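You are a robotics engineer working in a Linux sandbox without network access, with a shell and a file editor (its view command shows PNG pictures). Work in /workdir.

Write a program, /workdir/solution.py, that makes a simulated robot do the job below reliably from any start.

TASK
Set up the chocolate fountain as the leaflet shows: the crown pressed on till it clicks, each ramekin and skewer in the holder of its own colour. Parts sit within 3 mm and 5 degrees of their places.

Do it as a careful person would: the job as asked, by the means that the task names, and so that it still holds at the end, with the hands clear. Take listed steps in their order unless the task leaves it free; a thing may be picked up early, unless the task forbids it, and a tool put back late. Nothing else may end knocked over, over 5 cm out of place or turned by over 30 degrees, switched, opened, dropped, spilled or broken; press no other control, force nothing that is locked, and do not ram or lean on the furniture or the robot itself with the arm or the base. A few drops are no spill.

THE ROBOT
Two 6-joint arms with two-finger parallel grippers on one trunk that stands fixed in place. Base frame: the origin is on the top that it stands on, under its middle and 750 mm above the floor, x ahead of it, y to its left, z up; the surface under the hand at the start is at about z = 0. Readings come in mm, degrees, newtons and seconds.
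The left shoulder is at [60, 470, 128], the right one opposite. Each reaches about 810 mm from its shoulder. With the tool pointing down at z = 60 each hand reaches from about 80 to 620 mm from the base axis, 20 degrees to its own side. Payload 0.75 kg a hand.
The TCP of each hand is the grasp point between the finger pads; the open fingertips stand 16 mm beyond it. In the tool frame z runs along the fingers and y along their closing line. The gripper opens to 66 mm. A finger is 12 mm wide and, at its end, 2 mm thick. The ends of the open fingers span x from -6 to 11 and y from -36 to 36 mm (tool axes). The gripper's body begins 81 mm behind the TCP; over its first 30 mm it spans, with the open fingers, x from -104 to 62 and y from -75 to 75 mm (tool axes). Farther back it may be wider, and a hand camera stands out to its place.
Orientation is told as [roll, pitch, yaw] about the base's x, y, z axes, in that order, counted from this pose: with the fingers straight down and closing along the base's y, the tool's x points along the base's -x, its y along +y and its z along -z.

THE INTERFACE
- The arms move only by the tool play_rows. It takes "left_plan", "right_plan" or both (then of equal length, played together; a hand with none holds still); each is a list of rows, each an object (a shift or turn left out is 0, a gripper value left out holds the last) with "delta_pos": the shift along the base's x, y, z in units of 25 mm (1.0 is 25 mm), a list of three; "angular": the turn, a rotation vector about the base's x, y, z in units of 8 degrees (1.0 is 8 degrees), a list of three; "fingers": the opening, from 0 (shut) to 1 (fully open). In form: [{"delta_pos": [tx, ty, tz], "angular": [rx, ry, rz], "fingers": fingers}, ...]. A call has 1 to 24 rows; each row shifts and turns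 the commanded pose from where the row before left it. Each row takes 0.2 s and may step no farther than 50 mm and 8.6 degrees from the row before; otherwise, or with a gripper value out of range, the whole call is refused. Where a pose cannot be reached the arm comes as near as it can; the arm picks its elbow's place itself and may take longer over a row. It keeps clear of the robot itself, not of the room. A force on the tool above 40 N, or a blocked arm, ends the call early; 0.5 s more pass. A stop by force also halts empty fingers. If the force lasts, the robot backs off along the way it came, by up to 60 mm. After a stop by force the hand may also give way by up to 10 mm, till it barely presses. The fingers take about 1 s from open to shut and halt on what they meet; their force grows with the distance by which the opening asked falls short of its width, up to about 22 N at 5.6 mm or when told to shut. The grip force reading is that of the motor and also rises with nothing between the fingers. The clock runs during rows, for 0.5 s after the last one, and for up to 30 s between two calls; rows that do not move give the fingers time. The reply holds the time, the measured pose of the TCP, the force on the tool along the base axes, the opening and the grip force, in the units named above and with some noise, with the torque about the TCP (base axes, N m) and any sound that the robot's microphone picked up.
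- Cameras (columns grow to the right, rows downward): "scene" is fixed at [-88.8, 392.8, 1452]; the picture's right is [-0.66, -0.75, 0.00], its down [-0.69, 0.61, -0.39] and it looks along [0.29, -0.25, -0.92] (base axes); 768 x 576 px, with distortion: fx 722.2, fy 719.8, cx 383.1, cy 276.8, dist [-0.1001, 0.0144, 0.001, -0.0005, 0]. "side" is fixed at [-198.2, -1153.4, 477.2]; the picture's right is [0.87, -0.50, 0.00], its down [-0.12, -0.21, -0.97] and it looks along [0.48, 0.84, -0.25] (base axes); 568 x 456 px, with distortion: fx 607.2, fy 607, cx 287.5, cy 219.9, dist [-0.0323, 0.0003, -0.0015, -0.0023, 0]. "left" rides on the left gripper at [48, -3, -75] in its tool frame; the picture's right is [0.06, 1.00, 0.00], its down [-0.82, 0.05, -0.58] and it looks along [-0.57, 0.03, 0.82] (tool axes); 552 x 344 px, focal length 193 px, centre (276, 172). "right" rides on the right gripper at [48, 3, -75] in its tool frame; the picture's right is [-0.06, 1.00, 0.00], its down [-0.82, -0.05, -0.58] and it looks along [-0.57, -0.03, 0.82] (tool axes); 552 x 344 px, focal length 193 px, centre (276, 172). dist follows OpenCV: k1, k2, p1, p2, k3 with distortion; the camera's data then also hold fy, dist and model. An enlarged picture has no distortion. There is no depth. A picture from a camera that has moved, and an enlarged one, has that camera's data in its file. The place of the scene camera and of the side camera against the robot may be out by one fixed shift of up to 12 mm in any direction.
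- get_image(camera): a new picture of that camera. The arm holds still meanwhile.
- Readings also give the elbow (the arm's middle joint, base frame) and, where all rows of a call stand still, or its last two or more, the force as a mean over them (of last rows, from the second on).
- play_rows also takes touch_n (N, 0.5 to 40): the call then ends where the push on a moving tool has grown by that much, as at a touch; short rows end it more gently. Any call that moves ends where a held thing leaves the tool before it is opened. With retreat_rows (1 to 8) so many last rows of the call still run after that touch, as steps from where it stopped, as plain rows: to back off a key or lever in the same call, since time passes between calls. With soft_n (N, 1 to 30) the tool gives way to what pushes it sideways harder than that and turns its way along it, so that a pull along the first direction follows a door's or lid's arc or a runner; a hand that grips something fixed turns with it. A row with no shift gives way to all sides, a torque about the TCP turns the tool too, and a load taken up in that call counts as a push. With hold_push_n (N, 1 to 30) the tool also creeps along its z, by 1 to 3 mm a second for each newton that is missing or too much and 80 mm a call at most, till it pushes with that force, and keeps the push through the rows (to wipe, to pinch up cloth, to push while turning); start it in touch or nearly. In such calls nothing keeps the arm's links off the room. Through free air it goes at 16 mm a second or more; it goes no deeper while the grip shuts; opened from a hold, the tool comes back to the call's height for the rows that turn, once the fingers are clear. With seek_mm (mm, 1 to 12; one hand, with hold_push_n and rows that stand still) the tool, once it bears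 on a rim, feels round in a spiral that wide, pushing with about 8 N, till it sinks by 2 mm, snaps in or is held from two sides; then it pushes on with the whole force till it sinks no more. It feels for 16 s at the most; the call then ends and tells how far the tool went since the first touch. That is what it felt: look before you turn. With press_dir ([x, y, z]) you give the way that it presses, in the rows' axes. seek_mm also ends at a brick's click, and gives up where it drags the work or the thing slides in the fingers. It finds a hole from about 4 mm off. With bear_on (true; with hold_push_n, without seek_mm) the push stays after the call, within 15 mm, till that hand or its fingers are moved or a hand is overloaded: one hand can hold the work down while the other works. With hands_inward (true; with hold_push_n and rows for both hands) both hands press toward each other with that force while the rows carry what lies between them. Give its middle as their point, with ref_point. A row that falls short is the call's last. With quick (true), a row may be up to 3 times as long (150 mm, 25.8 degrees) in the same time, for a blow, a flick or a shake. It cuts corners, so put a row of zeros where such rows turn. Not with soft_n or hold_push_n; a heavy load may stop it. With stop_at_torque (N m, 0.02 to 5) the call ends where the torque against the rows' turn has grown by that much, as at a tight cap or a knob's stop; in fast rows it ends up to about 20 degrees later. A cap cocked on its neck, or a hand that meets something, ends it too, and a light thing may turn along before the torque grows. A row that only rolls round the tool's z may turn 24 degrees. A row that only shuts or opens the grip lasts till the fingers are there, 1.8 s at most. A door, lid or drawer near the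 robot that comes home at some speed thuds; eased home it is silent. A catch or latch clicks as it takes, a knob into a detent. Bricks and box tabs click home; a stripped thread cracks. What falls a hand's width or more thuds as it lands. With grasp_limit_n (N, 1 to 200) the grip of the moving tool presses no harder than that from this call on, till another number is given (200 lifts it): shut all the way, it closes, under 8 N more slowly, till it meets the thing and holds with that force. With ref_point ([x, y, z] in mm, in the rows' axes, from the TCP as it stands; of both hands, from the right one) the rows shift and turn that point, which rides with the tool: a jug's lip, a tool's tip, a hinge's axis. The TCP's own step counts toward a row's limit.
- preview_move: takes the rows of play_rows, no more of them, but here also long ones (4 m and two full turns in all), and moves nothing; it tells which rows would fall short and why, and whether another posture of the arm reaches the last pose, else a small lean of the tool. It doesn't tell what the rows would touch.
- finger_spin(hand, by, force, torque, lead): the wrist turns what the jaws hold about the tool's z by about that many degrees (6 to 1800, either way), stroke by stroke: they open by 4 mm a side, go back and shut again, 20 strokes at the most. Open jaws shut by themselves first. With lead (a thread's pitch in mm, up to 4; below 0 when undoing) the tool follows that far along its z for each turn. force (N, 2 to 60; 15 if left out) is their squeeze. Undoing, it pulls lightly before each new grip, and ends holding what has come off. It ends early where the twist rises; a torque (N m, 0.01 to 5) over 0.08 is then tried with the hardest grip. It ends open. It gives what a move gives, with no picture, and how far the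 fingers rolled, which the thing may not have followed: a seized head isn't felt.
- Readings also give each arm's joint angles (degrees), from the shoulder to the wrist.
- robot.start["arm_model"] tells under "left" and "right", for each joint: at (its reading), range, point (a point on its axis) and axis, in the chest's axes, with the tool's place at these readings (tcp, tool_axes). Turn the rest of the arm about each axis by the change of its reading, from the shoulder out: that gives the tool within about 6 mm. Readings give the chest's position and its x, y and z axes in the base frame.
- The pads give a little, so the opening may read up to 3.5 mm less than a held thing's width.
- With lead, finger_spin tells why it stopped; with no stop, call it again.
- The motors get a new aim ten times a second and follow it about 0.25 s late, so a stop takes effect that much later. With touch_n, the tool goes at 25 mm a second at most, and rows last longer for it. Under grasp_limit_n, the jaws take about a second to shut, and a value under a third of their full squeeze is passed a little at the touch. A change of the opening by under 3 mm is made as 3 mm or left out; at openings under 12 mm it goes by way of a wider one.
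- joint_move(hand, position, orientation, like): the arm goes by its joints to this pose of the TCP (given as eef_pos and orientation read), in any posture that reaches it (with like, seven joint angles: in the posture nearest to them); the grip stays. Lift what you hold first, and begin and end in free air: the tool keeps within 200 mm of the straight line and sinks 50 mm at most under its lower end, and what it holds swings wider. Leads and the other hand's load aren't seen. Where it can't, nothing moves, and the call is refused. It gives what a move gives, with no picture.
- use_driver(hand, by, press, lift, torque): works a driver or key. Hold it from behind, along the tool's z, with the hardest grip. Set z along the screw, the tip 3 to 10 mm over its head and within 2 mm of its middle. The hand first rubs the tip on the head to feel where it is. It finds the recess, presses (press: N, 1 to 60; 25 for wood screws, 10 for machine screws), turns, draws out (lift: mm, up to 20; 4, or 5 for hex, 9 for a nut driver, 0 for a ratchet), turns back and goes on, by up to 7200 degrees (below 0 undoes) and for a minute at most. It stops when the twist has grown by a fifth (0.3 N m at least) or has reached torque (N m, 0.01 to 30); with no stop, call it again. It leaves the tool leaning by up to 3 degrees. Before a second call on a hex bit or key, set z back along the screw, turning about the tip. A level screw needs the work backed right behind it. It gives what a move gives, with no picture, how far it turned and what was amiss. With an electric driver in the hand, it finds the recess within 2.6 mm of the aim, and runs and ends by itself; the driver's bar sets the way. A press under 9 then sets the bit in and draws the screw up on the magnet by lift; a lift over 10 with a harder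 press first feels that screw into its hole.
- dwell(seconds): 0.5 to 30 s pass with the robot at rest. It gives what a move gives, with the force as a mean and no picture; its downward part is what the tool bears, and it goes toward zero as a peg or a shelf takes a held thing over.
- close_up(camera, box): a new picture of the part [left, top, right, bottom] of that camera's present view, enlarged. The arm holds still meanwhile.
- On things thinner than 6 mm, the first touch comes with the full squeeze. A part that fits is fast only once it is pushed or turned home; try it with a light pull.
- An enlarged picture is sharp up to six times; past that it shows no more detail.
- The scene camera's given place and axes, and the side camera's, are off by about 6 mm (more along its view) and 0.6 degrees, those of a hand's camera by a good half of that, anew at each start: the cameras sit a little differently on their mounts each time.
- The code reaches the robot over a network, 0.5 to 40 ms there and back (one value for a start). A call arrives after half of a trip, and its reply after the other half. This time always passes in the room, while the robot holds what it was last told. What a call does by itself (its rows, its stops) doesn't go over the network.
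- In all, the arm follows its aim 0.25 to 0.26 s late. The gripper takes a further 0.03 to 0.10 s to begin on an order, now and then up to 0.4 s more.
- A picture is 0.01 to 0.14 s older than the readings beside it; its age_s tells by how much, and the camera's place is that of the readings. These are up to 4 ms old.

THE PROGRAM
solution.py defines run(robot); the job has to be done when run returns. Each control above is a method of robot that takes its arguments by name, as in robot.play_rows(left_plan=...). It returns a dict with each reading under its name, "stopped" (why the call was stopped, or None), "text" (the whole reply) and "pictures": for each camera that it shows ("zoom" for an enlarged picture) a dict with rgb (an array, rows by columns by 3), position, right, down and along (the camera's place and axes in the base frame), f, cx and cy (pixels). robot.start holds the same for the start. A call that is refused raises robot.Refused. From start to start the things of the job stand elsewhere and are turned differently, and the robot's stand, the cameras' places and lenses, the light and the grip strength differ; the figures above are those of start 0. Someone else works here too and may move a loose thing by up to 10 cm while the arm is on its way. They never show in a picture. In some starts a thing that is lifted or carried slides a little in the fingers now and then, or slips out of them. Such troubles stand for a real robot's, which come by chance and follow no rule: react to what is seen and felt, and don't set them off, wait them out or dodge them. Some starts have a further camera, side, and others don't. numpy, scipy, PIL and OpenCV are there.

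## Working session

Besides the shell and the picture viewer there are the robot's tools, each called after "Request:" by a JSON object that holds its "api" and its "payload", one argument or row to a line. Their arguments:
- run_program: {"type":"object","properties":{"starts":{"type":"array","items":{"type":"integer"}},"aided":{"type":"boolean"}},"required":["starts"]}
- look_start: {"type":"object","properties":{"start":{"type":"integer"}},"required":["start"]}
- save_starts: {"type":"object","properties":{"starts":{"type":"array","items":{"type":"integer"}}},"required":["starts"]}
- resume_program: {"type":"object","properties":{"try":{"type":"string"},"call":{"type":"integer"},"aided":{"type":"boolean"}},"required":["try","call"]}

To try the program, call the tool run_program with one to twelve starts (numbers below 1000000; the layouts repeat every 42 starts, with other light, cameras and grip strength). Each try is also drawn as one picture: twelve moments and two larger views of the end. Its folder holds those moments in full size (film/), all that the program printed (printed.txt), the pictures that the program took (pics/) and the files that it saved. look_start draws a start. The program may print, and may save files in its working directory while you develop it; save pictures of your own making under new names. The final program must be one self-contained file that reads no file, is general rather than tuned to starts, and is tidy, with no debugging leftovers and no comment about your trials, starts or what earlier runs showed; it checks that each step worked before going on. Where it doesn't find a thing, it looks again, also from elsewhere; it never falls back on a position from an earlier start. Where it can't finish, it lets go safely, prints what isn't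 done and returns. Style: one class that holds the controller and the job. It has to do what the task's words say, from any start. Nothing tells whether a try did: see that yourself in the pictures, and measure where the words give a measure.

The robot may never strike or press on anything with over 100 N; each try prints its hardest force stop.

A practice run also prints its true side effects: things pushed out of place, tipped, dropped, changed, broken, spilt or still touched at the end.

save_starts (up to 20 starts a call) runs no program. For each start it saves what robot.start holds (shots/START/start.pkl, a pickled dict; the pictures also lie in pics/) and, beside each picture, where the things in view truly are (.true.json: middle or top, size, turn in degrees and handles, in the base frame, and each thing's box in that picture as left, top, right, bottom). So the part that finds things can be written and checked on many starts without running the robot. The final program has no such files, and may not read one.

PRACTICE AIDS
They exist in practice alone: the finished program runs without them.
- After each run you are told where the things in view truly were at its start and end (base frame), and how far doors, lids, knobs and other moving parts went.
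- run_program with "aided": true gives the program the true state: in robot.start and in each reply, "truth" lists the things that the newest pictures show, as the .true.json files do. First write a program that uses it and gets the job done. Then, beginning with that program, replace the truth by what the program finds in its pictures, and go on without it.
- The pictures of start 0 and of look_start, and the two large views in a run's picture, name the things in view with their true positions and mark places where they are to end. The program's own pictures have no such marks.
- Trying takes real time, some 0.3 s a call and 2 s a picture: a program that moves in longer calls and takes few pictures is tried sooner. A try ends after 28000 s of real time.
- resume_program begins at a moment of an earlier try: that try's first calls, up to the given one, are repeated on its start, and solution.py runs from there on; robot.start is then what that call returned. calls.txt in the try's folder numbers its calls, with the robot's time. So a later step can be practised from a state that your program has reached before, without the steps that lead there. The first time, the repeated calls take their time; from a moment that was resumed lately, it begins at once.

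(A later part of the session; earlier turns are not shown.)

```bash
cd /workdir/dev; sed -n 1,440p src/d_job.py
```

```text
class FountainJob:
    """The controller of both arms and the job that they do."""

    def __init__(self, robot):
        self.robot = robot
        self.troubles = (RuntimeError, ValueError, robot.Refused)
        self.reading = robot.start
        self.overview = robot.start["pictures"]["scene"]
        self.scene_fix = np.eye(4)
        self.arms = {side: self.new_arm(side) for side in SHOULDERS}
        self.base = self.rack = None
        self.fixtures, self.parts, self.sightings, self.sockets = [], [], [], []
        self.holder_colours, self.last_glance = {}, None
        self.clicked = False
        self.stance, self.failed_stances, self.least_gap = None, [], GAPS[0]
        self.last_trouble = "it would not stay in place"

    def new_arm(self, side):
        joints, picture = self.read_joints(side), self.robot.start["pictures"][side]
        mount = inverse(self.read_tool(side)) @ camera_pose(picture)
        sunk = np.array([0, 0.7, 0.7, 0, 0, 0])
        return Record(side=side, command=chain(SHOULDERS[side], joints + lag(joints, sunk))[0], way=sunk,
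                      bias=np.zeros(6), offsets=np.zeros(6), shoulder=np.array(SHOULDERS[side]),
                      home=np.array(SHOULDERS[side]), picture=picture, told_mount=mount, mount=mount, lens=1.0,
                      opening=FULL_OPENING, part=None, grip=None, hold=None, sighted=False, parked=False)

    # ------------------------------------------------------------ moving

    def read_tool(self, side):
        rotation = Rotation.from_euler("xyz", self.reading[side + "_orientation"], degrees=True).as_matrix()
        return pose(rotation @ DOWNWARD, self.reading[side + "_eef_pos"])

    def read_joints(self, side, tool=None):
        told = np.radians(self.reading[side + "_joint angles"])[[0, 1, 3, 4, 5, 6]] * JOINT_SIGNS[side]
        joints = solve(SHOULDERS[side], self.read_tool(side) if tool is None else tool, told)
        return joints if abs(joints - told).max() < 2 * DEG else told

    def joints(self, arm):
        return self.read_joints(arm.side) + arm.offsets

    def tool(self, arm):
        return chain(arm.shoulder, self.joints(arm))[0]

    def play(self, arm, targets):
        """Sends the poses as rows.  False if the robot stopped short."""
        rows = []
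        for target in targets:
            shift = target[:3, 3] - arm.command[:3, 3]
            rotation = to_vector(target[:3, :3] @ arm.command[:3, :3].T) / DEG
            count = max(1, math.ceil(max(norm(shift) / 49, norm(rotation) / 8.5)))
            rows += [{"delta_pos": (shift / count / 25).tolist(), "angular": (rotation / count / 8).tolist(),
                      "fingers": 0.0 if arm.part else arm.opening / FULL_OPENING}] * count
            arm.command = target
        for first in range(0, len(rows), 24):
            self.reading = self.robot.play_rows(**{arm.side + "_plan": rows[first:first + 24]})
            if arm.part and arm.part.kind == "crown":
                self.clicked |= any(sound in str(self.reading.get("heard")) for sound in ("snap", "click"))
            if self.reading["stopped"]:
                arm.command, arm.way = self.read_tool(arm.side), np.zeros(6)
                return False
            if any(key.startswith(arm.side + " hand out of reach") for key in self.reading):
                joints = self.read_joints(arm.side)
                arm.command = chain(SHOULDERS[arm.side], joints + arm.bias + lag(joints, arm.way))[0]
                return False
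        return True

    def halt(self):
        return RuntimeError("the arm was stopped: " + (self.reading["stopped"] or "it can't reach there"))

    def swing(self, arm, joints):
        """Goes by the joints, which alone takes the wrist through its straight posture."""
        arm.way, arm.parked = np.sign(joints - self.joints(arm)), False
        told = joints - arm.offsets + arm.bias + lag(joints, arm.way)
        tool = chain(SHOULDERS[arm.side], told)[0]
        self.reading = self.robot.joint_move(
            hand=arm.side, position=tool[:3, 3].tolist(), like=np.insert(told * JOINT_SIGNS[arm.side] / DEG, 2, 0).tolist(),
            orientation=Rotation.from_matrix(tool[:3, :3] @ DOWNWARD).as_euler("xyz", degrees=True).tolist())
        arm.command = self.read_tool(arm.side) if self.reading["stopped"] else tool
        if self.reading["stopped"]:
            raise self.halt()

    def follow(self, arm, path, learn=0.5):
        """Moves through the joint angles, leading each joint by its lag, and learns from what is left."""
        passed, moved, commands = self.joints(arm), np.zeros(6, bool), []
        arm.way, arm.parked = 0.6 * arm.way, False
        for joints in path:
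            moving = abs(joints - passed) > LEAST_STEP
            arm.way = np.where(moving, np.sign(joints - passed), arm.way)
            passed, moved = np.where(moving, joints, passed), moved | moving
            commands.append(passed - arm.offsets + arm.bias + lag(passed, arm.way))
        through = self.play(arm, chain(SHOULDERS[arm.side], np.array(commands + commands[-1:]))[0])
        if through:
            arm.bias = np.clip(arm.bias + learn * moved * (passed - self.joints(arm)), -2 * DEG, 2 * DEG)
        return through

    def line(self, arm, goal, step):
        """Joint angles along the straight way of the tool to the goal."""
        start, joints = self.tool(arm), self.joints(arm)
        shift, rotation = goal[:3, 3] - start[:3, 3], to_vector(goal[:3, :3] @ start[:3, :3].T)
        count, path = math.ceil(max(norm(shift) / step, norm(rotation) / (5 * DEG), 1)), []
        for share in np.arange(1, count + 1) / count:
            joints = solve(arm.shoulder, pose(from_vector(share * rotation) @ start[:3, :3],
                                              start[:3, 3] + share * shift), joints)
            path.append(joints)
        if np.isnan(path).any():
            raise RuntimeError("out of reach")
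        return path

    def glide(self, arm, goal, step=12, learn=0.5):
        if not self.follow(arm, self.line(arm, goal, step), learn):
            raise self.halt()

    def settle(self, arm, goal, point, aside, below, above):
        """Corrects the tool's pose till a point that rides with it is near enough to its aim."""
        for _ in range(6):
            tool = self.tool(arm)
            error = apply(tool, point) - apply(goal, point)
            level = -below <= error[2] <= above
            if level and norm(error[:2]) <= aside and norm(to_vector(tool[:3, :3] @ goal[:3, :3].T)) < DEG:
                return
            self.follow(arm, self.line(arm, shifted(goal, UP * (error[2] - 0.3) * level), 4))
            if self.reading["stopped"]:
                raise self.halt()

    def set_fingers(self, arm, opening):
        """Opens or shuts the fingers and tells how far apart they end."""
        self.reading = self.robot.play_rows(**{arm.side + "_plan": [{"fingers": opening / FULL_OPENING}]})
        return self.reading[arm.side + "_opening"]

    # ------------------------------------------------------------ keeping clear

    def spheres(self, arm, joints, opening, load=None):
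        """Centres and radii of spheres that cover the hand, its load (a part and its hold) and the arm."""
        tool, (shoulder, elbow, _, wrist) = chain(arm.shoulder, joints)
        hand = [finger_spheres(round(opening)), GRIPPER]
        if load:
            points = apply(load[1], surface_points(load[0].kind))
            hand.append(np.c_[points, np.zeros(len(points))])
        hand = np.concatenate(hand)
        links = [wrist + share * (elbow - wrist) for share in np.linspace(0, 1, 7)]
        links += [elbow + share * (shoulder - elbow) for share in (0.2, 0.4, 0.6)]
        return (np.concatenate([apply(tool, hand[:, :3]), np.stack(links, -2)], -2),
                np.r_[hand[:, 3], np.full(len(links), 40)])

    def floor(self, points, margin=0):
        """Height of the board or the table under the points."""
        local = apply(inverse(self.rack), points)[..., :2]
        return BOARD_TOP * ((local > BOARD[0] - margin) & (local < BOARD[1] + margin)).all(-1)

    def room_gap(self, points):
        """Distance from the mast, table, leaflet and wall; before the survey, from all that may stand about."""
        gap = np.minimum(norm(points[:, :2]) - 45, 60)
        if self.rack is None:
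            over_base = 140 - norm(points[:, :2] - self.base.frame[:2, 3]) if self.base else -np.inf
            return np.minimum(gap, np.maximum(points[:, 2] - 175, np.minimum(over_base, points[:, 2] - 90)))
        x, y, z = apply(inverse(self.rack), points).T
        leaflet = np.maximum.reduce([(30 - x + 0.25 * z) * 0.97, z - 330, abs(y - 277) - 260])
        crockery = np.maximum(y - TABLE[0][1] + 20, points[:, 2] - 70)
        board = np.maximum.reduce([BOARD[0][0] - x, x - BOARD[1][0], BOARD[0][1] - y, y - BOARD[1][1],
                                   z - BOARD_TOP + 4])
        return np.minimum.reduce([gap, leaflet, crockery, board, 190 - x, z + 4])

    def clearance(self, arm, joints, opening, load=None, ignore=(), close=()):
        """For each set of joint angles, the least gap to anything.  Near the close parts less will do."""
        centres, radii = self.spheres(arm, joints, opening, load)
        points = centres.reshape(-1, 3)
        gap = self.room_gap(points)
        for thing in self.fixtures + self.parts:
            if thing.frame is not None and not among(thing, ignore) and not (load and thing is load[0]):
                slack = 6 * among(thing, close)
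                gap = np.minimum(gap, distance_from(SHAPES[thing.kind], thing.frame, points) + slack)
        other = self.other(arm)
        if not other.parked and not among(other, ignore):
            for centre, radius in zip(*self.spheres(other, self.joints(other), other.opening)):
                gap = np.minimum(gap, norm(points - centre) - radius)
        gap, hand = gap.reshape(centres.shape[:-1]) - radii, centres[..., :-3, :]
        pedestal = norm(hand - (*arm.shoulder[:2], 57)) - 115 - radii[:-3]
        return np.minimum(gap.min(-1), pedestal.min(-1))

    def other(self, arm):
        return next(other for other in self.arms.values() if other is not arm)

    def waypoints(self, arm, start, goal):
        """Postures to pass through: raised above both ends, and scattered between them."""
        rng, found = np.random.default_rng(0), []
        for joints in (start, goal):
            tool, inward = chain(arm.shoulder, joints)[0], -polar(1, joints[0] / DEG)
            offsets = [up * UP + back * inward for up, back in
                       ((40, 0), (30, 60), (100, 0), (100, 90), (170, 40), (170, 160), (260, 120), (260, 260))]
            offsets += [30 * UP - back * tool[:3, 2] for back in (40, 100)]
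            found.append(solve(arm.shoulder, shifted(tool, np.array(offsets)), joints))
        found.append(start + rng.random((90, 1)) * (goal - start)
                     + rng.normal((0, -15, -10, 0, 0, 0), (20, 20, 25, 15, 20, 15), (90, 6)) * DEG)
        found = np.concatenate(found)
        bent = (found[:, 2] > ELBOW_STRAIGHT + 15 * DEG) & (abs(found[:, 4]) > 12 * DEG)
        return found[bent & ((found > LOWEST + 4 * DEG) & (found < HIGHEST - 4 * DEG)).all(1)]

    def route(self, arm, start, goal):
        """Joint angles along the shortest clear way over the waypoints."""
        load = (arm.part, arm.hold) if arm.part else None
        opening = max(arm.opening, self.reading[arm.side + "_opening"])
        ends = self.clearance(arm, np.array([start, goal]), opening, load)

        def is_clear(path):
            need = np.minimum(ends[0] + 0.15 * span(start, path), ends[1] + 0.15 * span(goal, path)) - 3
            return self.clearance(arm, path, opening, load) >= np.minimum(need, 18)

        stops = self.waypoints(arm, start, goal)
        stops = np.concatenate([[start, goal], stops[is_clear(stops)]])
        lengths, legs = span(stops[:, None], stops) + 30, {}
        for _ in range(600):
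            total, before = dijkstra(lengths, indices=1, return_predecessors=True)
            if total[0] == np.inf:
                break
            way = [0]
            while way[-1] != 1:
                way.append(before[way[-1]])
            for a, b in zip(way, way[1:]):
                if (a, b) not in legs:
                    leg = np.linspace(stops[a], stops[b], math.ceil(lengths[a, b] / 11) + 1)[1:]
                    if not is_clear(leg).all():
                        lengths[a, b] = lengths[b, a] = np.inf
                        break
                    legs[a, b] = leg[::-3][::-1]
            else:
                return np.concatenate([legs[pair] for pair in zip(way, way[1:])])
        raise RuntimeError("no clear way")

    def travel(self, arm, goal):
        """Takes the arm through free air to the goal's joint angles."""
        arm.shoulder = arm.home
        for _ in range(2):
            path = self.route(arm, self.joints(arm), goal)
            if len(path) > 1:
                path = np.insert(path, -1, (path[-2] + 2 * goal) / 3, 0)
            path = path[(abs(path[:, 4]) > 8 * DEG) | (np.arange(len(path)) == len(path) - 1)]
            for leg in np.split(path, np.flatnonzero(np.diff(np.sign(path[:, 4]))) + 1):
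                if self.joints(arm)[4] * np.sign(leg[0, 4]) < 6 * DEG:
                    self.swing(arm, leg[0])
                if not self.follow(arm, leg):
                    raise self.halt()
            if abs(self.joints(arm) - goal).max() < 8 * DEG:
                return
        raise RuntimeError("the arm did not arrive")

    def approach(self, arm, tool, offset):
        """Travels to a pose that lies off the tool's final one, in the posture of that."""
        self.travel(arm, solve(arm.shoulder, shifted(tool, offset), solve(arm.shoulder, tool)))

    def park(self, arm):
        """Folds the arm away to its own side, out of the scene camera's view."""
        if not arm.parked:
            self.travel(arm, np.radians([np.sign(arm.shoulder[1]) * 50, -15, 85, 0, 100, 0]))
            arm.parked = True

    def park_both(self):
        for arm in self.arms.values():
            self.park(arm)

    # ------------------------------------------------------------ looking

    def take_view(self, camera, points, margin):
        """A view from the scene or a hand camera, enlarged to the points and a margin round them."""
        arm = self.arms.get(camera)
        whole = arm.picture if arm else self.overview
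        size = np.array(whole["rgb"].shape[1::-1])
        frame = self.tool(arm) @ arm.mount if arm else self.scene_fix @ camera_pose(whole)
        local = apply(inverse(frame), np.reshape(points, (-1, 3)))
        depth = np.maximum(local[:, 2:], 30)
        flat = local[:, :2] / depth
        if whole.get("dist") is not None:
            flat = flat * (1 + whole["dist"][0] * (flat ** 2).sum(1, keepdims=True))
        low, high = (np.clip((whole["cx"], whole["cy"]) + whole["f"] * corner, 0, size)
                     for corner in ((flat - margin / depth).min(0), (flat + margin / depth).max(0)))
        reach = np.clip(((high - low) / size).max(), 1 / 6, 1) * size / 2
        centre = np.clip((low + high) / 2, reach, size - reach)
        box = np.clip(np.r_[centre - reach, centre + reach], 0, np.r_[size, size])
        picture = self.robot.close_up(camera=camera, box=box.tolist())["pictures"]["zoom"]
        if arm:
            told = self.read_joints(camera, camera_pose(picture) @ inverse(arm.told_mount))
            view = make_view(picture, chain(arm.shoulder, told + arm.offsets)[0] @ arm.mount, arm.lens)
            view.told = told
            self.mask_fingers(arm, view)
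        else:
            view = make_view(picture, self.scene_fix @ camera_pose(picture))
            self.mask_arms(view)
        view.camera = camera
        return view

    def mask_fingers(self, arm, view):
        inner = self.reading[arm.side + "_opening"] / 2
        for side in (-1, 1):
            sections = [[(x, side * y, z + 1) for x in (low - 1, high + 1) for y in (inner - 0.3, inner + thick + 3)]
                        for z, low, high, thick in FINGER[:-1]]
            for first, second in zip(sections, sections[1:]):
                cover(view, apply(inverse(arm.mount), first + second))

    def mask_arms(self, view):
        for arm in self.arms.values():
            centres, radii = self.spheres(arm, self.joints(arm), arm.opening)
            local = apply(inverse(view.frame), centres)
            for (x, y), radius in zip(pixels(view, local), (radii + 8) * view.focal / local[:, 2]):
                cv2.circle(view.mask, (int(x), int(y)), int(radius), 1, -1)

    def others(self, things):
        return bodies(other for other in self.fixtures + self.parts
                      if other.frame is not None and not among(other, things))

    def fit_part(self, view, part, frame, shift, tilt):
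        """Fits a part that lies within about shift mm and tilt degrees of frame; the fit holds its pose."""
        fits, threaded = [], part.kind == "auger"
        pivot = next((apply(self.tool(arm), PADS) for arm in self.arms.values() if arm.part is part),
                     middle(part.kind, frame))
        for spin in np.arange(6 if threaded else 1) * np.pi / 3:
            guess = frame @ pose(turn(2, spin))
            fits.append(locate(view, [(SHAPES[part.kind], guess)], pivot,
                               doubt_of(guess, shift, tilt, 25 if threaded else 0.1), self.others([part])))
            fits[-1].frame, fits[-1].view, fits[-1].kind = fits[-1].move @ guess, view, part.kind
        return max(fits, key=lambda fit: fit.merit)

    def look_at(self, camera, part, shift, tilt, view=None, least=FOUND):
        """Finds a part again near where it should be.  False if it doesn't show there."""
        view = view or self.take_view(camera, outline(part), 10 + 3 * shift)
        fit = self.fit_part(view, part, part.frame, shift, tilt)
        if fit.score < least + 0.15:
            wider = self.fit_part(view, part, part.frame, 2.5 * shift, 3 * tilt)
            fit = wider if wider.score > fit.score + 0.12 else fit
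        if fit.score >= least:
            part.frame = fit.frame
        return fit.score >= least

    def check_grip(self, arm):
        if abs(self.reading[arm.side + "_opening"] - arm.opening) > 4:
            raise RuntimeError("the " + arm.part.kind + " has slipped")

    def look_in_hand(self, arm, view=None):
        """Measures how the part really sits between the fingers, in which it may have slid or swung."""
        self.check_grip(arm)
        part = arm.part
        part.frame = self.tool(arm) @ arm.hold
        view = view or self.take_view(arm.side, outline(part), 20)
        tool = view.frame @ inverse(arm.mount)
        fit = self.fit_part(view, part, tool @ arm.hold, *((0.3, 0.3) if arm.sighted else (1.2, 2.5)))
        if fit.score < FOUND and arm.sighted:
            arm.sighted = False
            raise RuntimeError("the skewer has moved in the fingers")
        if fit.score < {"skewer": FOUND, "auger": 0.46}.get(part.kind, 0.58):
            guesses = [shifted(tool @ arm.hold, -slide * UP) for slide in (8, 20, 32, 44)]
            guesses += [tool @ twist(np.r_[0, 0, 0, 0, swing * DEG, 0], PADS) @ arm.hold
                        for swing in range(-60, 61, 15)]
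            other = max((self.fit_part(view, part, frame, 4, 6) for frame in guesses), key=lambda fit: fit.score)
            fit = other if other.score > fit.score + 0.08 else fit
        if fit.score < FOUND:
            raise RuntimeError("the " + part.kind + " doesn't show in the hand")
        part.frame, arm.hold = fit.frame, inverse(tool) @ fit.frame

    def sight_tip(self, arm):
        """Corrects a held skewer's tilt, which its outline hardly tells, by where its tip shows."""
        eye = arm.mount[:3, 3]
        for aside in (15, -15, 20, -20, 13, -13):
            over = self.over_seat(arm, KINDS["skewer"].rise - 2)
            self.glide(arm, shifted(over, aside * over[:3, 1]))
            view = self.take_view(arm.side, apply(self.tool(arm) @ arm.hold, [-55 * UP, 128 * UP]), 12)
            self.look_in_hand(arm, view)
            end = shaft_end(view, arm.part.frame)
            if end is not None:
                tip, seen = apply(arm.hold, [0 * UP, end * UP]) - eye
                lever = tip + eye - PADS
                swing = np.cross(lever, seen * norm(tip) / norm(seen) - tip) / (lever @ tip / norm(tip)) ** 2
                arm.hold = twist(np.r_[0, 0, 0, swing], PADS) @ arm.hold
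                if arm.sighted and abs(end) < 4:
                    return
                arm.sighted = True
        raise RuntimeError("the skewer's tip doesn't show")

    def lookout(self, arm, target, aside=0, lean=0, roll=0, beyond=0, nearest=320):
        """Joint angles from which the hand camera looks at the target or beyond it, or None."""
        bearing = math.atan2(*(target - arm.shoulder)[1::-1]) / DEG + aside
        rotation = turn(2, bearing * DEG) @ turn(1, -lean * DEG) @ DOWNWARD @ turn(2, roll * DEG)
        camera, distances = pose(rotation) @ arm.mount, np.arange(nearest, nearest + 130, 15)[:, None]
        tools = pose(rotation, target + polar(beyond, bearing) - camera[:3, 3] - distances * camera[:3, 2])
        return next((joints for joints in solve(arm.shoulder, tools)
                     if strain(joints) < 6 and self.clearance(arm, joints, FULL_OPENING) > 19), None)

    def looks(self, places, margin):
        """Lists of places with a view of each: first from the scene camera, then from a hand above them."""
        square = np.array([(x, y, z) for x in (-CELL, CELL) for y in (-CELL, CELL) for z in (0, 60)])
        self.park_both()
        yield [(place, self.take_view("scene", place + square, margin)) for place in places]
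        for arm in self.arms.values():
            for place in places:
                joints = self.lookout(arm, place, lean=-15) if place[1] * np.sign(arm.shoulder[1]) > -150 else None
                if joints is not None and self.attempt(self.travel, arm, joints):
                    yield [(place, self.take_view(arm.side, place + square, margin))]
            self.park(arm)

    # ------------------------------------------------------------ calibrating

    def find_base(self):
        for tiles in self.looks([np.array([350, y, BOARD_TOP]) for y in (-110, 130)], 130):
            rough = [(score, frame, view) for place, view in tiles for score, frame in scan(
                view, SHAPES["base"], pose(turn(2, np.arange(0, 360, 8) * DEG), place), CELL, 6)]
            rough.sort(key=lambda found: -found[0])
            if rough:
                view = self.take_view(rough[0][2].camera, rough[0][1][:3, 3], 180)
                fits = [(locate(view, [(SHAPES["base"], frame)], frame[:3, 3], doubt_of(frame, 7, 0.7, 4)), frame)
                        for _, frame, _ in rough[:4]]
                fit, frame = max(fits, key=lambda pair: pair[0].score)
                if fit.score >= FOUND:
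                    return fit.move @ frame
        raise RuntimeError("the base doesn't show")

    def calibrate(self):
        """Finds each arm's joint offsets and camera mount, and the base's true place, from views of it."""
        rough = self.base.frame
        for arm in self.arms.values():
            self.park(self.other(arm))
            for stance in LOOKOUTS:
                joints = self.lookout(arm, self.base.frame[:3, 3] + 40 * UP, *stance)
                if joints is None:
                    continue
                self.travel(arm, joints)
                view = self.take_view(arm.side, apply(self.base.frame, circle(140, 20, 12)), 15)
                known = len(self.seen_by(arm)) > 2
                doubt = np.diag([4 if known else 6] * 3 + [(1 if known else 3) * DEG] * 3) ** 2
                fit = locate(view, bodies([self.base]), view.frame[:3, 3], doubt, lens_doubt=0.01)
                if fit.score >= FOUND:
                    loose = fit.doubt + np.diag([0.4] * 3 + [0.1 * DEG] * 3 + [0.001]) ** 2
                    self.sightings.append(Record(
                        side=arm.side, told=view.told, lens=arm.lens * (1 + fit.motion[6]),
                        camera=inverse(fit.move @ self.base.frame) @ view.frame,
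                        weight=inverse(np.linalg.cholesky(loose))))
                    self.adjust(rough)
            if len(self.seen_by(arm)) < 3:
                raise RuntimeError("the " + arm.side + " hand's camera doesn't see the base")

    def seen_by(self, arm):
        return [seen for seen in self.sightings if seen.side == arm.side]

    def adjust(self, rough):
```

```bash
cd /workdir/dev; sed -n 441,880p src/d_job.py
```

```text
        """Sets the base's place and the arms' errors to what best explains all sightings."""
        spread = np.r_[10, 10, DEG, np.tile(np.r_[np.radians([1, 1.5, 1.5, 2, 2, 3]), [2] * 3, [4] * 3,
                                                  [0.4 * DEG] * 3, 0.008], 2)]

        def errors(values):
            out, values = [values], values * spread
            self.base.frame = pose(turn(2, math.atan2(rough[1, 0], rough[0, 0]) + values[2]),
                                   np.r_[rough[:2, 3] + values[:2], BOARD_TOP])
            for arm, own in zip(self.arms.values(), values[3:].reshape(2, -1)):
                arm.shoulder = arm.home = SHOULDERS[arm.side] + own[6:9]
                arm.offsets, arm.lens = own[:6], 1 + own[15]
                arm.mount = arm.told_mount @ twist(own[9:15], np.zeros(3))
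                mine = self.seen_by(arm)
                if mine:
                    model = chain(arm.shoulder, np.array([seen.told for seen in mine]) + arm.offsets)[0] @ arm.mount
                    real = self.base.frame @ np.array([seen.camera for seen in mine])
                    off = np.c_[model[:, :3, 3] - real[:, :3, 3],
                                to_vector(model[:, :3, :3] @ np.swapaxes(real[:, :3, :3], 1, 2)),
                                [seen.lens - arm.lens for seen in mine]]
                    out += [seen.weight @ row for seen, row in zip(mine, off)]
            return np.concatenate(out)

        errors(least_squares(errors, np.zeros(len(spread)), loss="soft_l1", f_scale=2, max_nfev=12).x)

    def register_scene(self):
        """Corrects the scene camera's pose so that it shows the base where the hands found it."""
        self.park_both()
        centre = self.base.frame[:3, 3]
        view = self.take_view("scene", centre, 170)
        lever = np.eye(6)
        lever[:3, 3:] = np.cross(np.eye(3), centre - view.frame[:3, 3]).T
        fit = locate(view, bodies([self.base]), centre, lever @ np.diag([7.0] * 3 + [0.5 * DEG] * 3) ** 2 @ lever.T)
        if fit.score < FOUND:
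            raise RuntimeError("the base is not where the hands saw it")
        self.scene_fix = inverse(fit.move) @ self.scene_fix
        for name, (places, radius, height) in HOLDERS.items():
            self.holder_colours[name] = np.array([
                colour_at(view, apply(fit.move @ self.base.frame, at + circle(radius, height, 40)),
                          [(SHAPES["base"], fit.move @ self.base.frame)]) for at in places])

    # ------------------------------------------------------------ finding the parts

    @staticmethod
    def resting_poses(name, tilt, place):
        """Poses of a part that lies so tilted at a place, facing every way."""
        item = SHAPES[name][0]
        count = max(1, round(2 * np.pi * math.sin(tilt * DEG) * item.radius / 10))
        rotations = turn(2, np.arange(count) * 2 * np.pi / count) @ turn(1, tilt * DEG)
        height = -(surface_points(name) @ rotations[0, 2]).min()
        return pose(rotations, place - rotations @ item.middle * (1, 1, 0) + height * UP)

    def height_over(self, points, part):
        """How far the points are from the board, the table and all that is known there but the part."""
        gap = points[:, 2] - self.floor(points, -8)
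        for shape, frame in self.others([part]):
            gap = np.minimum(gap, distance_from(shape, frame, points))
        return gap

    def rested(self, part, frame, view):
        """The pose slid along the line of sight, which tells distance poorly, to where the part bears."""
        ray = middle(part.kind, frame) - view.frame[:3, 3]
        if frame[2, 2] > 0.98 and part.kind in ("auger", "skewer"):
            drop = 2 * BOARD_TOP - frame[2, 3]
            return shifted(frame, ray / ray[2] * drop) if abs(drop) < 25 else frame
        slides = np.arange(-60, 61)[:, None] * ray / norm(ray)
        points = (apply(frame, surface_points(part.kind)) + slides[:, None]).reshape(-1, 3)
        bears = self.height_over(points, part).reshape(len(slides), -1).min(1) < 0.5
        return shifted(frame, min(slides[1:][bears[1:] & ~bears[:-1]], key=norm, default=0 * UP))

    def on_table(self, points):
        """Whether the points are over the table, and not over the robot's feet or behind the leaflet."""
        local = apply(inverse(self.rack), points)[:, :2]
        feet = np.min([norm(points[:, :2] - shoulder[:2]) for shoulder in SHOULDERS.values()], 0)
        return (((local > TABLE[0]) & (local < TABLE[1])).all(1) & (feet > 118) & (points[:, 0] > NEAR_EDGE)
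                & (self.room_gap(points * (1, 1, 0) + 30 * UP) > 0))

    def is_free(self, part, frame):
        """Whether the part could lie there without being inside something else."""
        points, centre = apply(frame, surface_points(part.kind)), middle(part.kind, frame)
        if (not self.on_table(centre[None])[0] or points[:, 2].min() < -14
                or any(norm(centre - spot) < 15 for spot in part.refuted)):
            return False
        for thing in [self.base] + self.parts:
            if thing is not part and thing.frame is not None:
                alike = thing.kind == part.kind or not (thing is self.base or thing.placed)
                reach = max(0.6 * SHAPES[thing.kind][0].profile[:, 0].max(), 15)
                if alike and norm((centre - middle(thing.kind, thing.frame))[:2]) < reach:
                    return False
                if (distance_from(SHAPES[thing.kind], thing.frame, points) < 0.5).mean() > 0.2:
                    return False
        return True

    def newness(self, part, frame):
        """How much of the part, at frame, lies where the table has changed since it was last surely seen."""
        points = surface_points(part.kind)
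        points = apply(frame, points[norm(points[:, :2]) > 4])
        return changed_share(part.backdrop.view, self.last_glance,
                             points[~hidden(self.others([part]), self.last_glance.frame[:3, 3], points)])

    def is_genuine(self, part, fit):
        """Whether a fit shows the part itself, and not edges of things that are known to be there."""
        view, frame = fit.view, fit.frame
        sight = middle(part.kind, frame) - view.frame[:3, 3]
        if not fit.score or part.kind == "skewer" and abs(sight @ frame[:3, 2]) > 0.99 * norm(sight):
            return False
        whole = visible_edges(view, [(SHAPES[part.kind], frame)], cropped=False)
        if len(fit.edges.points) < 0.45 * len(whole.points):
            return False
        if part.backdrop and norm(frame[:3, 3] - part.backdrop.place[:3, 3]) > 30 and self.newness(part, frame) < 0.55:
            return False
        known = visible_edges(view, self.others([part]), gap=2, most=20000).points
        gaps = KDTree(pixels(view, known)).query(pixels(view, fit.edges.points))[0] * norm(sight) / view.focal
        return (gaps < 0.9).mean() < 0.55 and self.is_free(part, self.rested(part, frame, view))

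    def fit_upright(self, part, tiles):
        """The best fits of the part standing upright anywhere on the tiles."""
        hits = [hit + (view,) for place, view in tiles
                for hit in scan(view, SHAPES[part.kind], [pose(position=place)], CELL, 5)]
        hits = sorted((hit for hit in hits if self.is_free(part, hit[1])), key=lambda hit: -hit[0])
        fits = sorted((self.fit_part(view, part, frame, (4, 4, 6), 6) for _, frame, view in hits[:5]),
                      key=lambda fit: -fit.score)
        return [self.look_closer(fit.view.camera, part, fit.frame, (2, 2, 5), 5) for fit in fits[:1]]

    def fit_lying(self, part, view, spot):
        """The best fits of the part lying near a spot in any tilt."""
        shape, tilts = SHAPES[part.kind], KINDS[part.kind].rests
        if part.backdrop or part.tries > 1 and part.kind != "skewer":
            tilts += tuple(tilt for tilt in range(0, 181, 18) if min(abs(np.subtract(tilts, tilt))) > 8)
        hits = [hit for tilt in tilts for hit in scan(
            view, shape, self.resting_poses(part.kind, tilt, spot), 5 + 0.7 * shape[0].radius, 3, 1)]
        hits.sort(key=lambda hit: -hit[0])
        fits = [self.fit_part(view, part, frame, (3, 3, 5), 7) for _, frame in hits[:30]]
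        return sorted(fits, key=lambda fit: -fit.score)[:5]

    def oddities(self, tiles):
        """Spots on the table that stand out from the wood and that no known thing accounts for."""
        ticks = np.arange(-CELL - 30, CELL + 31, 2.0)
        square, known = np.stack(np.broadcast_arrays(ticks[:, None], ticks, 15), -1), []
        for thing in self.fixtures + self.parts:
            for item in SHAPES[thing.kind] if thing.frame is not None else ():
                points = apply(thing.frame, surface_points(item.name) + item.at)
                known.append(points[points[:, 2] > 2 * BOARD_TOP + 4] if among(thing, self.fixtures) else points)
        plans = []
        for place, view in tiles:
            view, grid = Record(**{**vars(view), "mask": view.mask.copy()}), place + square
            for points in filter(len, known):
                local = apply(inverse(view.frame), points)
                if local[:, 2].min() > 20:
                    cover(view, local)
            plans.append((view, grid, self.on_table(grid.reshape(-1, 3)).reshape(len(ticks), -1)))
        spots = sorted(odd_spots(plans), key=lambda odd: -odd[0] / (1 + (norm(odd[1] - self.base.frame[:3, 3]) < 140)))
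        return [spot * (1, 1, 0) + self.floor(spot) * UP for _, spot in spots[:7]]

    def novelties(self, part):
        """Spots on the table or on other things that have changed since the part was last seen at rest."""
        view, reach = self.last_glance, SHAPES[part.kind][0].radius
        scale = view.focal / view.frame[2, 3]
        strength = cv2.GaussianBlur(changes(part.backdrop.view, view), (0, 0), 0.3 * reach * scale)
        summits = np.argwhere((strength == cv2.dilate(strength, np.ones((9, 9)))) & (strength > 0.03))
        for k in peaks(summits, strength[tuple(summits.T)], 6, 0.5 * reach * scale):
            ray = view.frame[:3, :3] @ np.r_[summits[k, ::-1] - view.centre, view.focal]
            points = view.frame[:3, 3] + ray / ray[2] * (np.arange(260, -2, -2)[:, None] - view.frame[2, 3])
            yield points[(self.height_over(points, part) < 1).argmax()]

    def accept(self, parts, fits, least):
        """Notes the best of these rival fits if it is good enough; else gives them all back."""
        for fit in sorted(fits, key=lambda fit: -fit.score):
            part = missing(parts).get(fit.kind)
            if part and fit.score >= least and self.is_genuine(part, fit):
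                self.note(part, fit)
                return []
        return fits

    def search_spots(self, parts, camera, spots, doubtful=()):
        """Seeks parts in any tilt at the spots, and takes the best doubtful fits last.  True if all show."""
        doubtful = list(doubtful)
        for spot in spots:
            if missing(parts):
                view = self.take_view(camera, spot, 110)
                doubtful += self.accept(parts, [fit for part in missing(parts).values()
                                                for fit in self.fit_lying(part, view, spot)], CERTAIN)
        for _ in parts:
            self.accept(parts, doubtful, LIKELY + 0.03)
        return not missing(parts)

    def search(self, parts, tiles):
        """Seeks parts on the tiles: upright anywhere, then in any tilt at the oddities.  True if all show."""
        doubtful = []
        for name in [part.kind for part in parts if part.kind != "skewer"]:
            doubtful += self.accept(parts, self.fit_upright(missing(parts)[name], tiles), CERTAIN)
        return self.search_spots(parts, tiles[0][1].camera, self.oddities(tiles), doubtful)

    def look_closer(self, camera, part, frame, shift, tilt):
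        view = self.take_view(camera, apply(frame, surface_points(part.kind)), 10 + 2 * np.max(shift))
        return self.fit_part(view, part, frame, shift, tilt)

    def note(self, part, fit):
        """Records where a part was found and what colour it has."""
        if part.kind in HOLDERS:
            part.colour = colour_of(fit)
        part.frame, part.gripped = self.rested(part, fit.frame, fit.view), False

    def match_colours(self):
        """Gives each loose ramekin and skewer the free holder that is most like it in colour."""
        for name, colours in self.holder_colours.items():
            parts = [part for part in self.parts if part.kind == name and part.colour is not None]
            free = [k for k in range(len(colours)) if all(part.holder != k for part in parts if part.placed)]
            loose = [part for part in parts if not part.placed]
            if loose:
                for i, k in zip(*linear_sum_assignment([norm(colours[free] - part.colour) ** 2 for part in loose])):
                    loose[i].holder = free[k]

    def rate_rack(self, view, rack):
        """Merit and pose of the six places along a rack's line whose outlines and colours best suit the skewers."""
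        def fit_rack(frame):
            fit = locate(view, [(SHAPES["full rack"], frame)], frame[:3, 3], doubt_of(frame, (3, 3, 1), 0.3, 2))
            return fit.move @ frame

        rack, sample, merits = fit_rack(rack), Record(kind="skewer"), []
        fits = [self.fit_part(view, sample, rack @ pose(position=(0, SOCKET_PITCH * (k - 5.5), 0)), 1.5, 2)
                for k in range(12)]
        scores = np.array([fit.score if len(fit.edges.points) >= 25 else FOUND for fit in fits])
        colours = np.array([colour_of(fit) for fit in fits])
        for six in (slice(k, k + 6) for k in range(7)):
            merits.append(scores[six].mean() * likeness(colours[six], self.holder_colours["skewer"]))
        return max(merits), fit_rack(rack @ pose(position=(0, SOCKET_PITCH * (np.argmax(merits) - 3), 0)))

    def find_rack(self, tiles):
        """Finds the row of skewers, and with it the board, which has to carry the base, and the leaflet."""
        yaws, hits, camera = turn(2, np.arange(-6, 7, 3) * DEG), [], tiles[0][1].camera
        for place, view in tiles:
            for score, frame in scan(view, SHAPES["full rack"], pose(yaws, place + BOARD_TOP * UP), CELL, 3):
                base = (self.base.frame - frame)[:2, 3]
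                if (base > BOARD[0] + 60).all() and (base < BOARD[1] - 60).all():
                    hits.append((score, frame))
        places, scores = np.array([frame[:3, 3] * (1, 0.2, 1) for _, frame in hits]), np.array([s for s, _ in hits])
        ends = np.array([(0, y * SOCKET_PITCH, z) for y in (-6, 6) for z in (0, 130)])
        rated = [self.rate_rack(self.take_view(camera, apply(hits[k][1], ends), 15), hits[k][1])
                 for k in peaks(places, scores, 6, 15)]
        merit, rack = max(rated, key=lambda pair: pair[0], default=(0, None))
        if merit < FOUND:
            return False
        self.rack = pose(turn(2, math.atan2(rack[1, 0], rack[0, 0])), rack[:3, 3] * (1, 1, 0))
        self.fixtures.append(Record(kind="rack", frame=rack))
        self.sockets = [rack @ pose(position=socket) for socket in SOCKETS]
        view = self.take_view(camera, apply(rack, ends * (1, 0.45, 1)), 15)
        for socket in self.sockets:
            part = self.add_part("skewer")
            fit = self.fit_part(view, part, socket, 1, 2)
            if fit.score >= FOUND and len(fit.edges.points) >= 40:
                self.note(part, fit)
        return True

    def add_part(self, name):
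        self.parts.append(Record(kind=name, frame=None, last_seen=None, refuted=[], colour=None, holder=None,
                                 spot=None, placed=False, tries=0, backdrop=None, gripped=False))
        return self.parts[-1]

    def survey(self):
        """Finds the parts; any that doesn't show yet is sought again when its turn comes."""
        looks = self.looks(WORKSPACE, 45)
        tiles = next(looks)
        if not any(self.find_rack(some) for some in itertools.chain([tiles], looks)):
            raise RuntimeError("the skewers' rack doesn't show")
        self.park_both()
        for name in ("basin",) + ON_THE_TOWER[:3] + ("tower", "auger") + ("ramekin",) * 3 + ("crown",):
            self.add_part(name)
        self.search([part for part in self.parts if part.frame is None], tiles)
        self.fixtures += [Record(kind="stand", frame=pose(position=part.frame[:3, 3]))
                          for part in self.parts if part.kind == "auger" and part.frame is not None]
        self.parts.sort(key=lambda part: ORDER.index(part.kind))
        self.match_colours()

    def glance(self):
        """Looks over the whole table, checks loose parts where it has changed, and keeps the view for later."""
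        self.park_both()
        view = self.take_view("scene", WORKSPACE, CELL)
        self.last_glance = Record(**{name: getattr(view, name)
                                     for name in ("frame", "focal", "centre", "size", "rgb", "mask")})
        self.review([part for part in self.parts if part.backdrop and part.frame is not None and not part.placed
                     and self.newness(part, part.frame) > 0.3])
        for part in self.parts:
            if part.frame is not None and part.last_seen is None:
                part.backdrop = Record(view=self.last_glance, place=part.frame)

    def find_again(self, part):
        """Seeks a part that is not where it was: there first, then where the table has changed, then all over."""
        if part.backdrop and self.newness(part, part.backdrop.place) < 0.3:
            part.backdrop = None
        guesses = [(part.last_seen, 5, 8)] if part.last_seen is not None else []
        if part.kind not in HOLDERS or part.holder is not None:
            guesses.append((self.seat(part), (3, 3, 5), 6))
        if part.kind == "skewer":
            guesses += [(socket, 1.5, 2) for socket in self.sockets if self.is_free(part, socket)]
        self.accept([part], [self.look_closer("scene", part, *guess) for guess in guesses], 0.62)
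        if not (part.frame is not None or part.backdrop and self.search_spots([part], "scene", self.novelties(part))
                or any(self.search([part], tiles) for tiles in self.looks(WORKSPACE, 45))):
            part.refuted.clear()
            raise RuntimeError("the " + part.kind + " can't be found")
        self.match_colours()

    @staticmethod
    def lose(part):
        if part.frame is not None:
            part.last_seen, part.frame, part.placed = part.frame, None, False

    def review(self, parts):
        """Checks with the scene camera that parts in plain sight are where they should be."""
        def is_missing(fit):
            return len(fit.edges.points) >= 30 and fit.score < FOUND

        parts = [part for part in parts if part.frame is not None and not among(part, self.held())]
        if parts:
            view = self.take_view("scene", np.concatenate([outline(part) for part in parts]), 15)
            for part in parts:
                shift = 1.2 if part.placed and part.kind != "skewer" else 2.5
                if (is_missing(self.fit_part(view, part, part.frame, shift, shift))
                        and is_missing(self.look_closer("scene", part, part.frame, shift, shift))):
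                    self.lose(part)

    def review_base(self):
        """Follows the base, and what stands on it, if the scene camera shows that it has moved."""
        placed, frame = [part for part in self.parts if part.placed], self.base.frame
        view = self.take_view("scene", frame[:3, 3], 170)
        fit = locate(view, bodies([self.base]), frame[:3, 3], doubt_of(frame, (3, 3, 0.1), 0.02, 1.5),
                     self.others([self.base]))
        move = fit.move
        if fit.score < FOUND - 0.1 and len(fit.edges.points) > 100:
            found = self.find_base()
            move = pose(turn(2, math.atan2(found[1, 0], found[0, 0])), (*found[:2, 3], BOARD_TOP)) @ inverse(frame)
        if norm(apply(move @ frame, circle(120, 0, 4)) - apply(frame, circle(120, 0, 4))).max() > 1.5:
            for thing in [self.base] + placed:
                thing.frame = move @ thing.frame

    # ------------------------------------------------------------ choosing grips

    def held(self):
        return [arm.part for arm in self.arms.values() if arm.part]

    def seat(self, part):
        """Where the part is to go: its place on the base, or a spot where it is set aside."""
        if part.spot is not None:
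            return part.spot
        holder = HOLDERS[part.kind][0][part.holder] if part.kind in HOLDERS else 0
        return self.base.frame @ pose(position=KINDS[part.kind].seat * UP + holder)

    def lift_for(self, part, grip):
        """How far the part has to be raised to come free, also from the fountain itself."""
        off = apply(inverse(self.seat(part)), part.frame[:3, 3])
        return max(grip.lift, (KINDS[part.kind].rise - off[2]) * (norm(off[:2]) < 15))

    def hold_for(self, part, grip, lean):
        """The part's pose in the tool's frame when the tool leans by so many degrees from its axis."""
        rotation, point = turn(1, -lean * DEG) @ DOWNWARD, apply(part.frame, (grip.low + 6) * UP)
        depth = min(grip.depth, max(3.0, point[2] - self.floor(point) - 1.5))
        corner = 6.25 * abs(math.sin(lean * DEG))
        height = depth * math.cos(lean * DEG) + (grip.low + corner if abs(lean) <= 90 else grip.high - corner)
        return inverse(pose(rotation, height * UP - rotation @ (3.2, 0, FINGER[0, 0] - depth)))

    @staticmethod
    def wide_enough(part):
        if part.kind == "skewer" and part.frame[2, 2] < 0.5:
            return 19
        return min(FULL_OPENING, max(KINDS[part.kind].width + 12, 26))

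    @staticmethod
    def way_out(tool, frame, name):
        """The shift that takes the open fingers off a part."""
        back = -tool[..., :3, 2] + 0.4 * UP
        tips = apply(inverse(frame), apply(tool, (3, 0, FINGER[0, 0])))
        above = np.maximum(0, SHAPES[name][0].profile[:, 1].max() - tips[..., 2])
        return back / norm(back)[..., None] * (28 + np.minimum(above, 25))[..., None]

    def stances(self, arm, part, grip, hold, frame, rise, spins):
        """Cost and tool pose for each way round a part at frame: to come or go open, and to lift or lower it."""
        tools = frame @ pose(turn(2, spins)) @ inverse(hold)
        out, joints = self.way_out(tools, frame, part.kind), solve(arm.shoulder, tools)
        moves = [solve(arm.shoulder, shifted(tools, shift), joints)
                 for shift in (out / 2, out, rise * UP / 2, rise * UP)]
        cost = strain(joints)
        for moved in moves:
            cost = np.maximum(cost, strain(moved))
            cost[abs(moved - joints).max(1) > 50 * DEG] = np.inf
        for failed in self.failed_stances:
            unlike = ((tools - failed)[:, :3] ** 2 / (0.4, 0.4, 0.4, 40 ** 2)).sum((1, 2))
            cost += 4 * np.exp(-unlike)
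        able = np.flatnonzero(cost < np.inf)
        if len(able):
            was, part.frame = part.frame, frame
            away = [] if self.other(arm).part and frame is was else [self.other(arm)]
            gaps = [self.clearance(arm, posture[able], self.wide_enough(part), ignore=away, close=[part]) + more
                    for posture, more in ((joints, 0), (moves[0], 0), (moves[1], -3))]
            gaps += [self.clearance(arm, posture[able], grip.width, ignore=away + [part]) for posture in moves[2:]]
            gaps, part.frame = np.array(gaps), was
            cost[able] += np.where(gaps.min(0) < self.least_gap, np.inf, (np.maximum(0, 14 - gaps) ** 2).sum(0) / 50)
        return cost, tools

    def best_stance(self, arm, part, grip, hold, frame, rise, near=None):
        """Cost and tool pose of the cheapest stance; with near, among those close to that tool pose."""
        spins, extra = np.arange(0, 360, 10) * DEG, 0
        if frame[2, 2] < 0.9:
            spins = np.r_[spins, math.atan2(frame[2, 1], frame[2, 0]) + np.array([0, np.pi])]
        if near is not None:
            between = inverse(frame) @ near @ hold
            turns = np.array([0, -5, 5, -10, 10, -15, 15])
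            spins = math.atan2(between[1, 0] - between[0, 1], between[0, 0] + between[1, 1]) + turns * DEG
            extra = abs(turns) / 5
        cost, tools = self.stances(arm, part, grip, hold, frame, rise, spins)
        return cost.min(), tools[(cost + extra).argmin()]

    def plan(self, part, goal, rise, arms=None, grip=None):
        """The best arm and lean to take the part where it lies and bring it to the goal; cost inf if none."""
        grip, best = grip or KINDS[part.kind], Record(cost=np.inf)
        lift = 0 if among(part, self.held()) else self.lift_for(part, grip)
        least, most = grip.leans
        for lean in sorted(range(least, most + 1, 5), key=lambda lean: abs(lean - grip.lean)):
            hold = self.hold_for(part, grip, lean)
            for arm in arms or self.arms.values():
                cost = ((lean - grip.lean) / min(30, (most - least) / 3)) ** 2
                if cost < best.cost:
                    more, tool = self.best_stance(arm, part, grip, hold, part.frame, lift)
                    cost += more
                if cost < best.cost:
                    cost += self.best_stance(arm, part, grip, hold, goal, rise)[0]
                if cost < best.cost:
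                    best = Record(cost=cost, arm=arm, grip=grip, hold=hold, tool=tool, lift=lift, lean=lean)
        return best

    def spare_poses(self, part):
        """Poses in which the part can be set down with room round it: upright ones, then lying ones."""
        grid = np.array([(x, y, 0.0) for x in range(130, int(self.rack[0, 3]) - 70, 15) for y in range(-400, 401, 15)])
        reach = SHAPES[part.kind][0].radius + 8
        level = self.floor(grid, reach) == self.floor(grid, -reach)
        grid[:, 2] = self.floor(grid)
        room = np.minimum.reduce([norm(grid[:, :2] - shoulder[:2]) - 170 for shoulder in SHOULDERS.values()]
                                 + [norm(grid[:, :2]) - 90])
        for thing in self.fixtures + self.parts:
            if thing is not part and thing.frame is not None:
                for item in SHAPES[thing.kind]:
                    room = np.minimum(room, norm((grid - apply(thing.frame, item.at + item.middle))[:, :2]) - item.radius)
```

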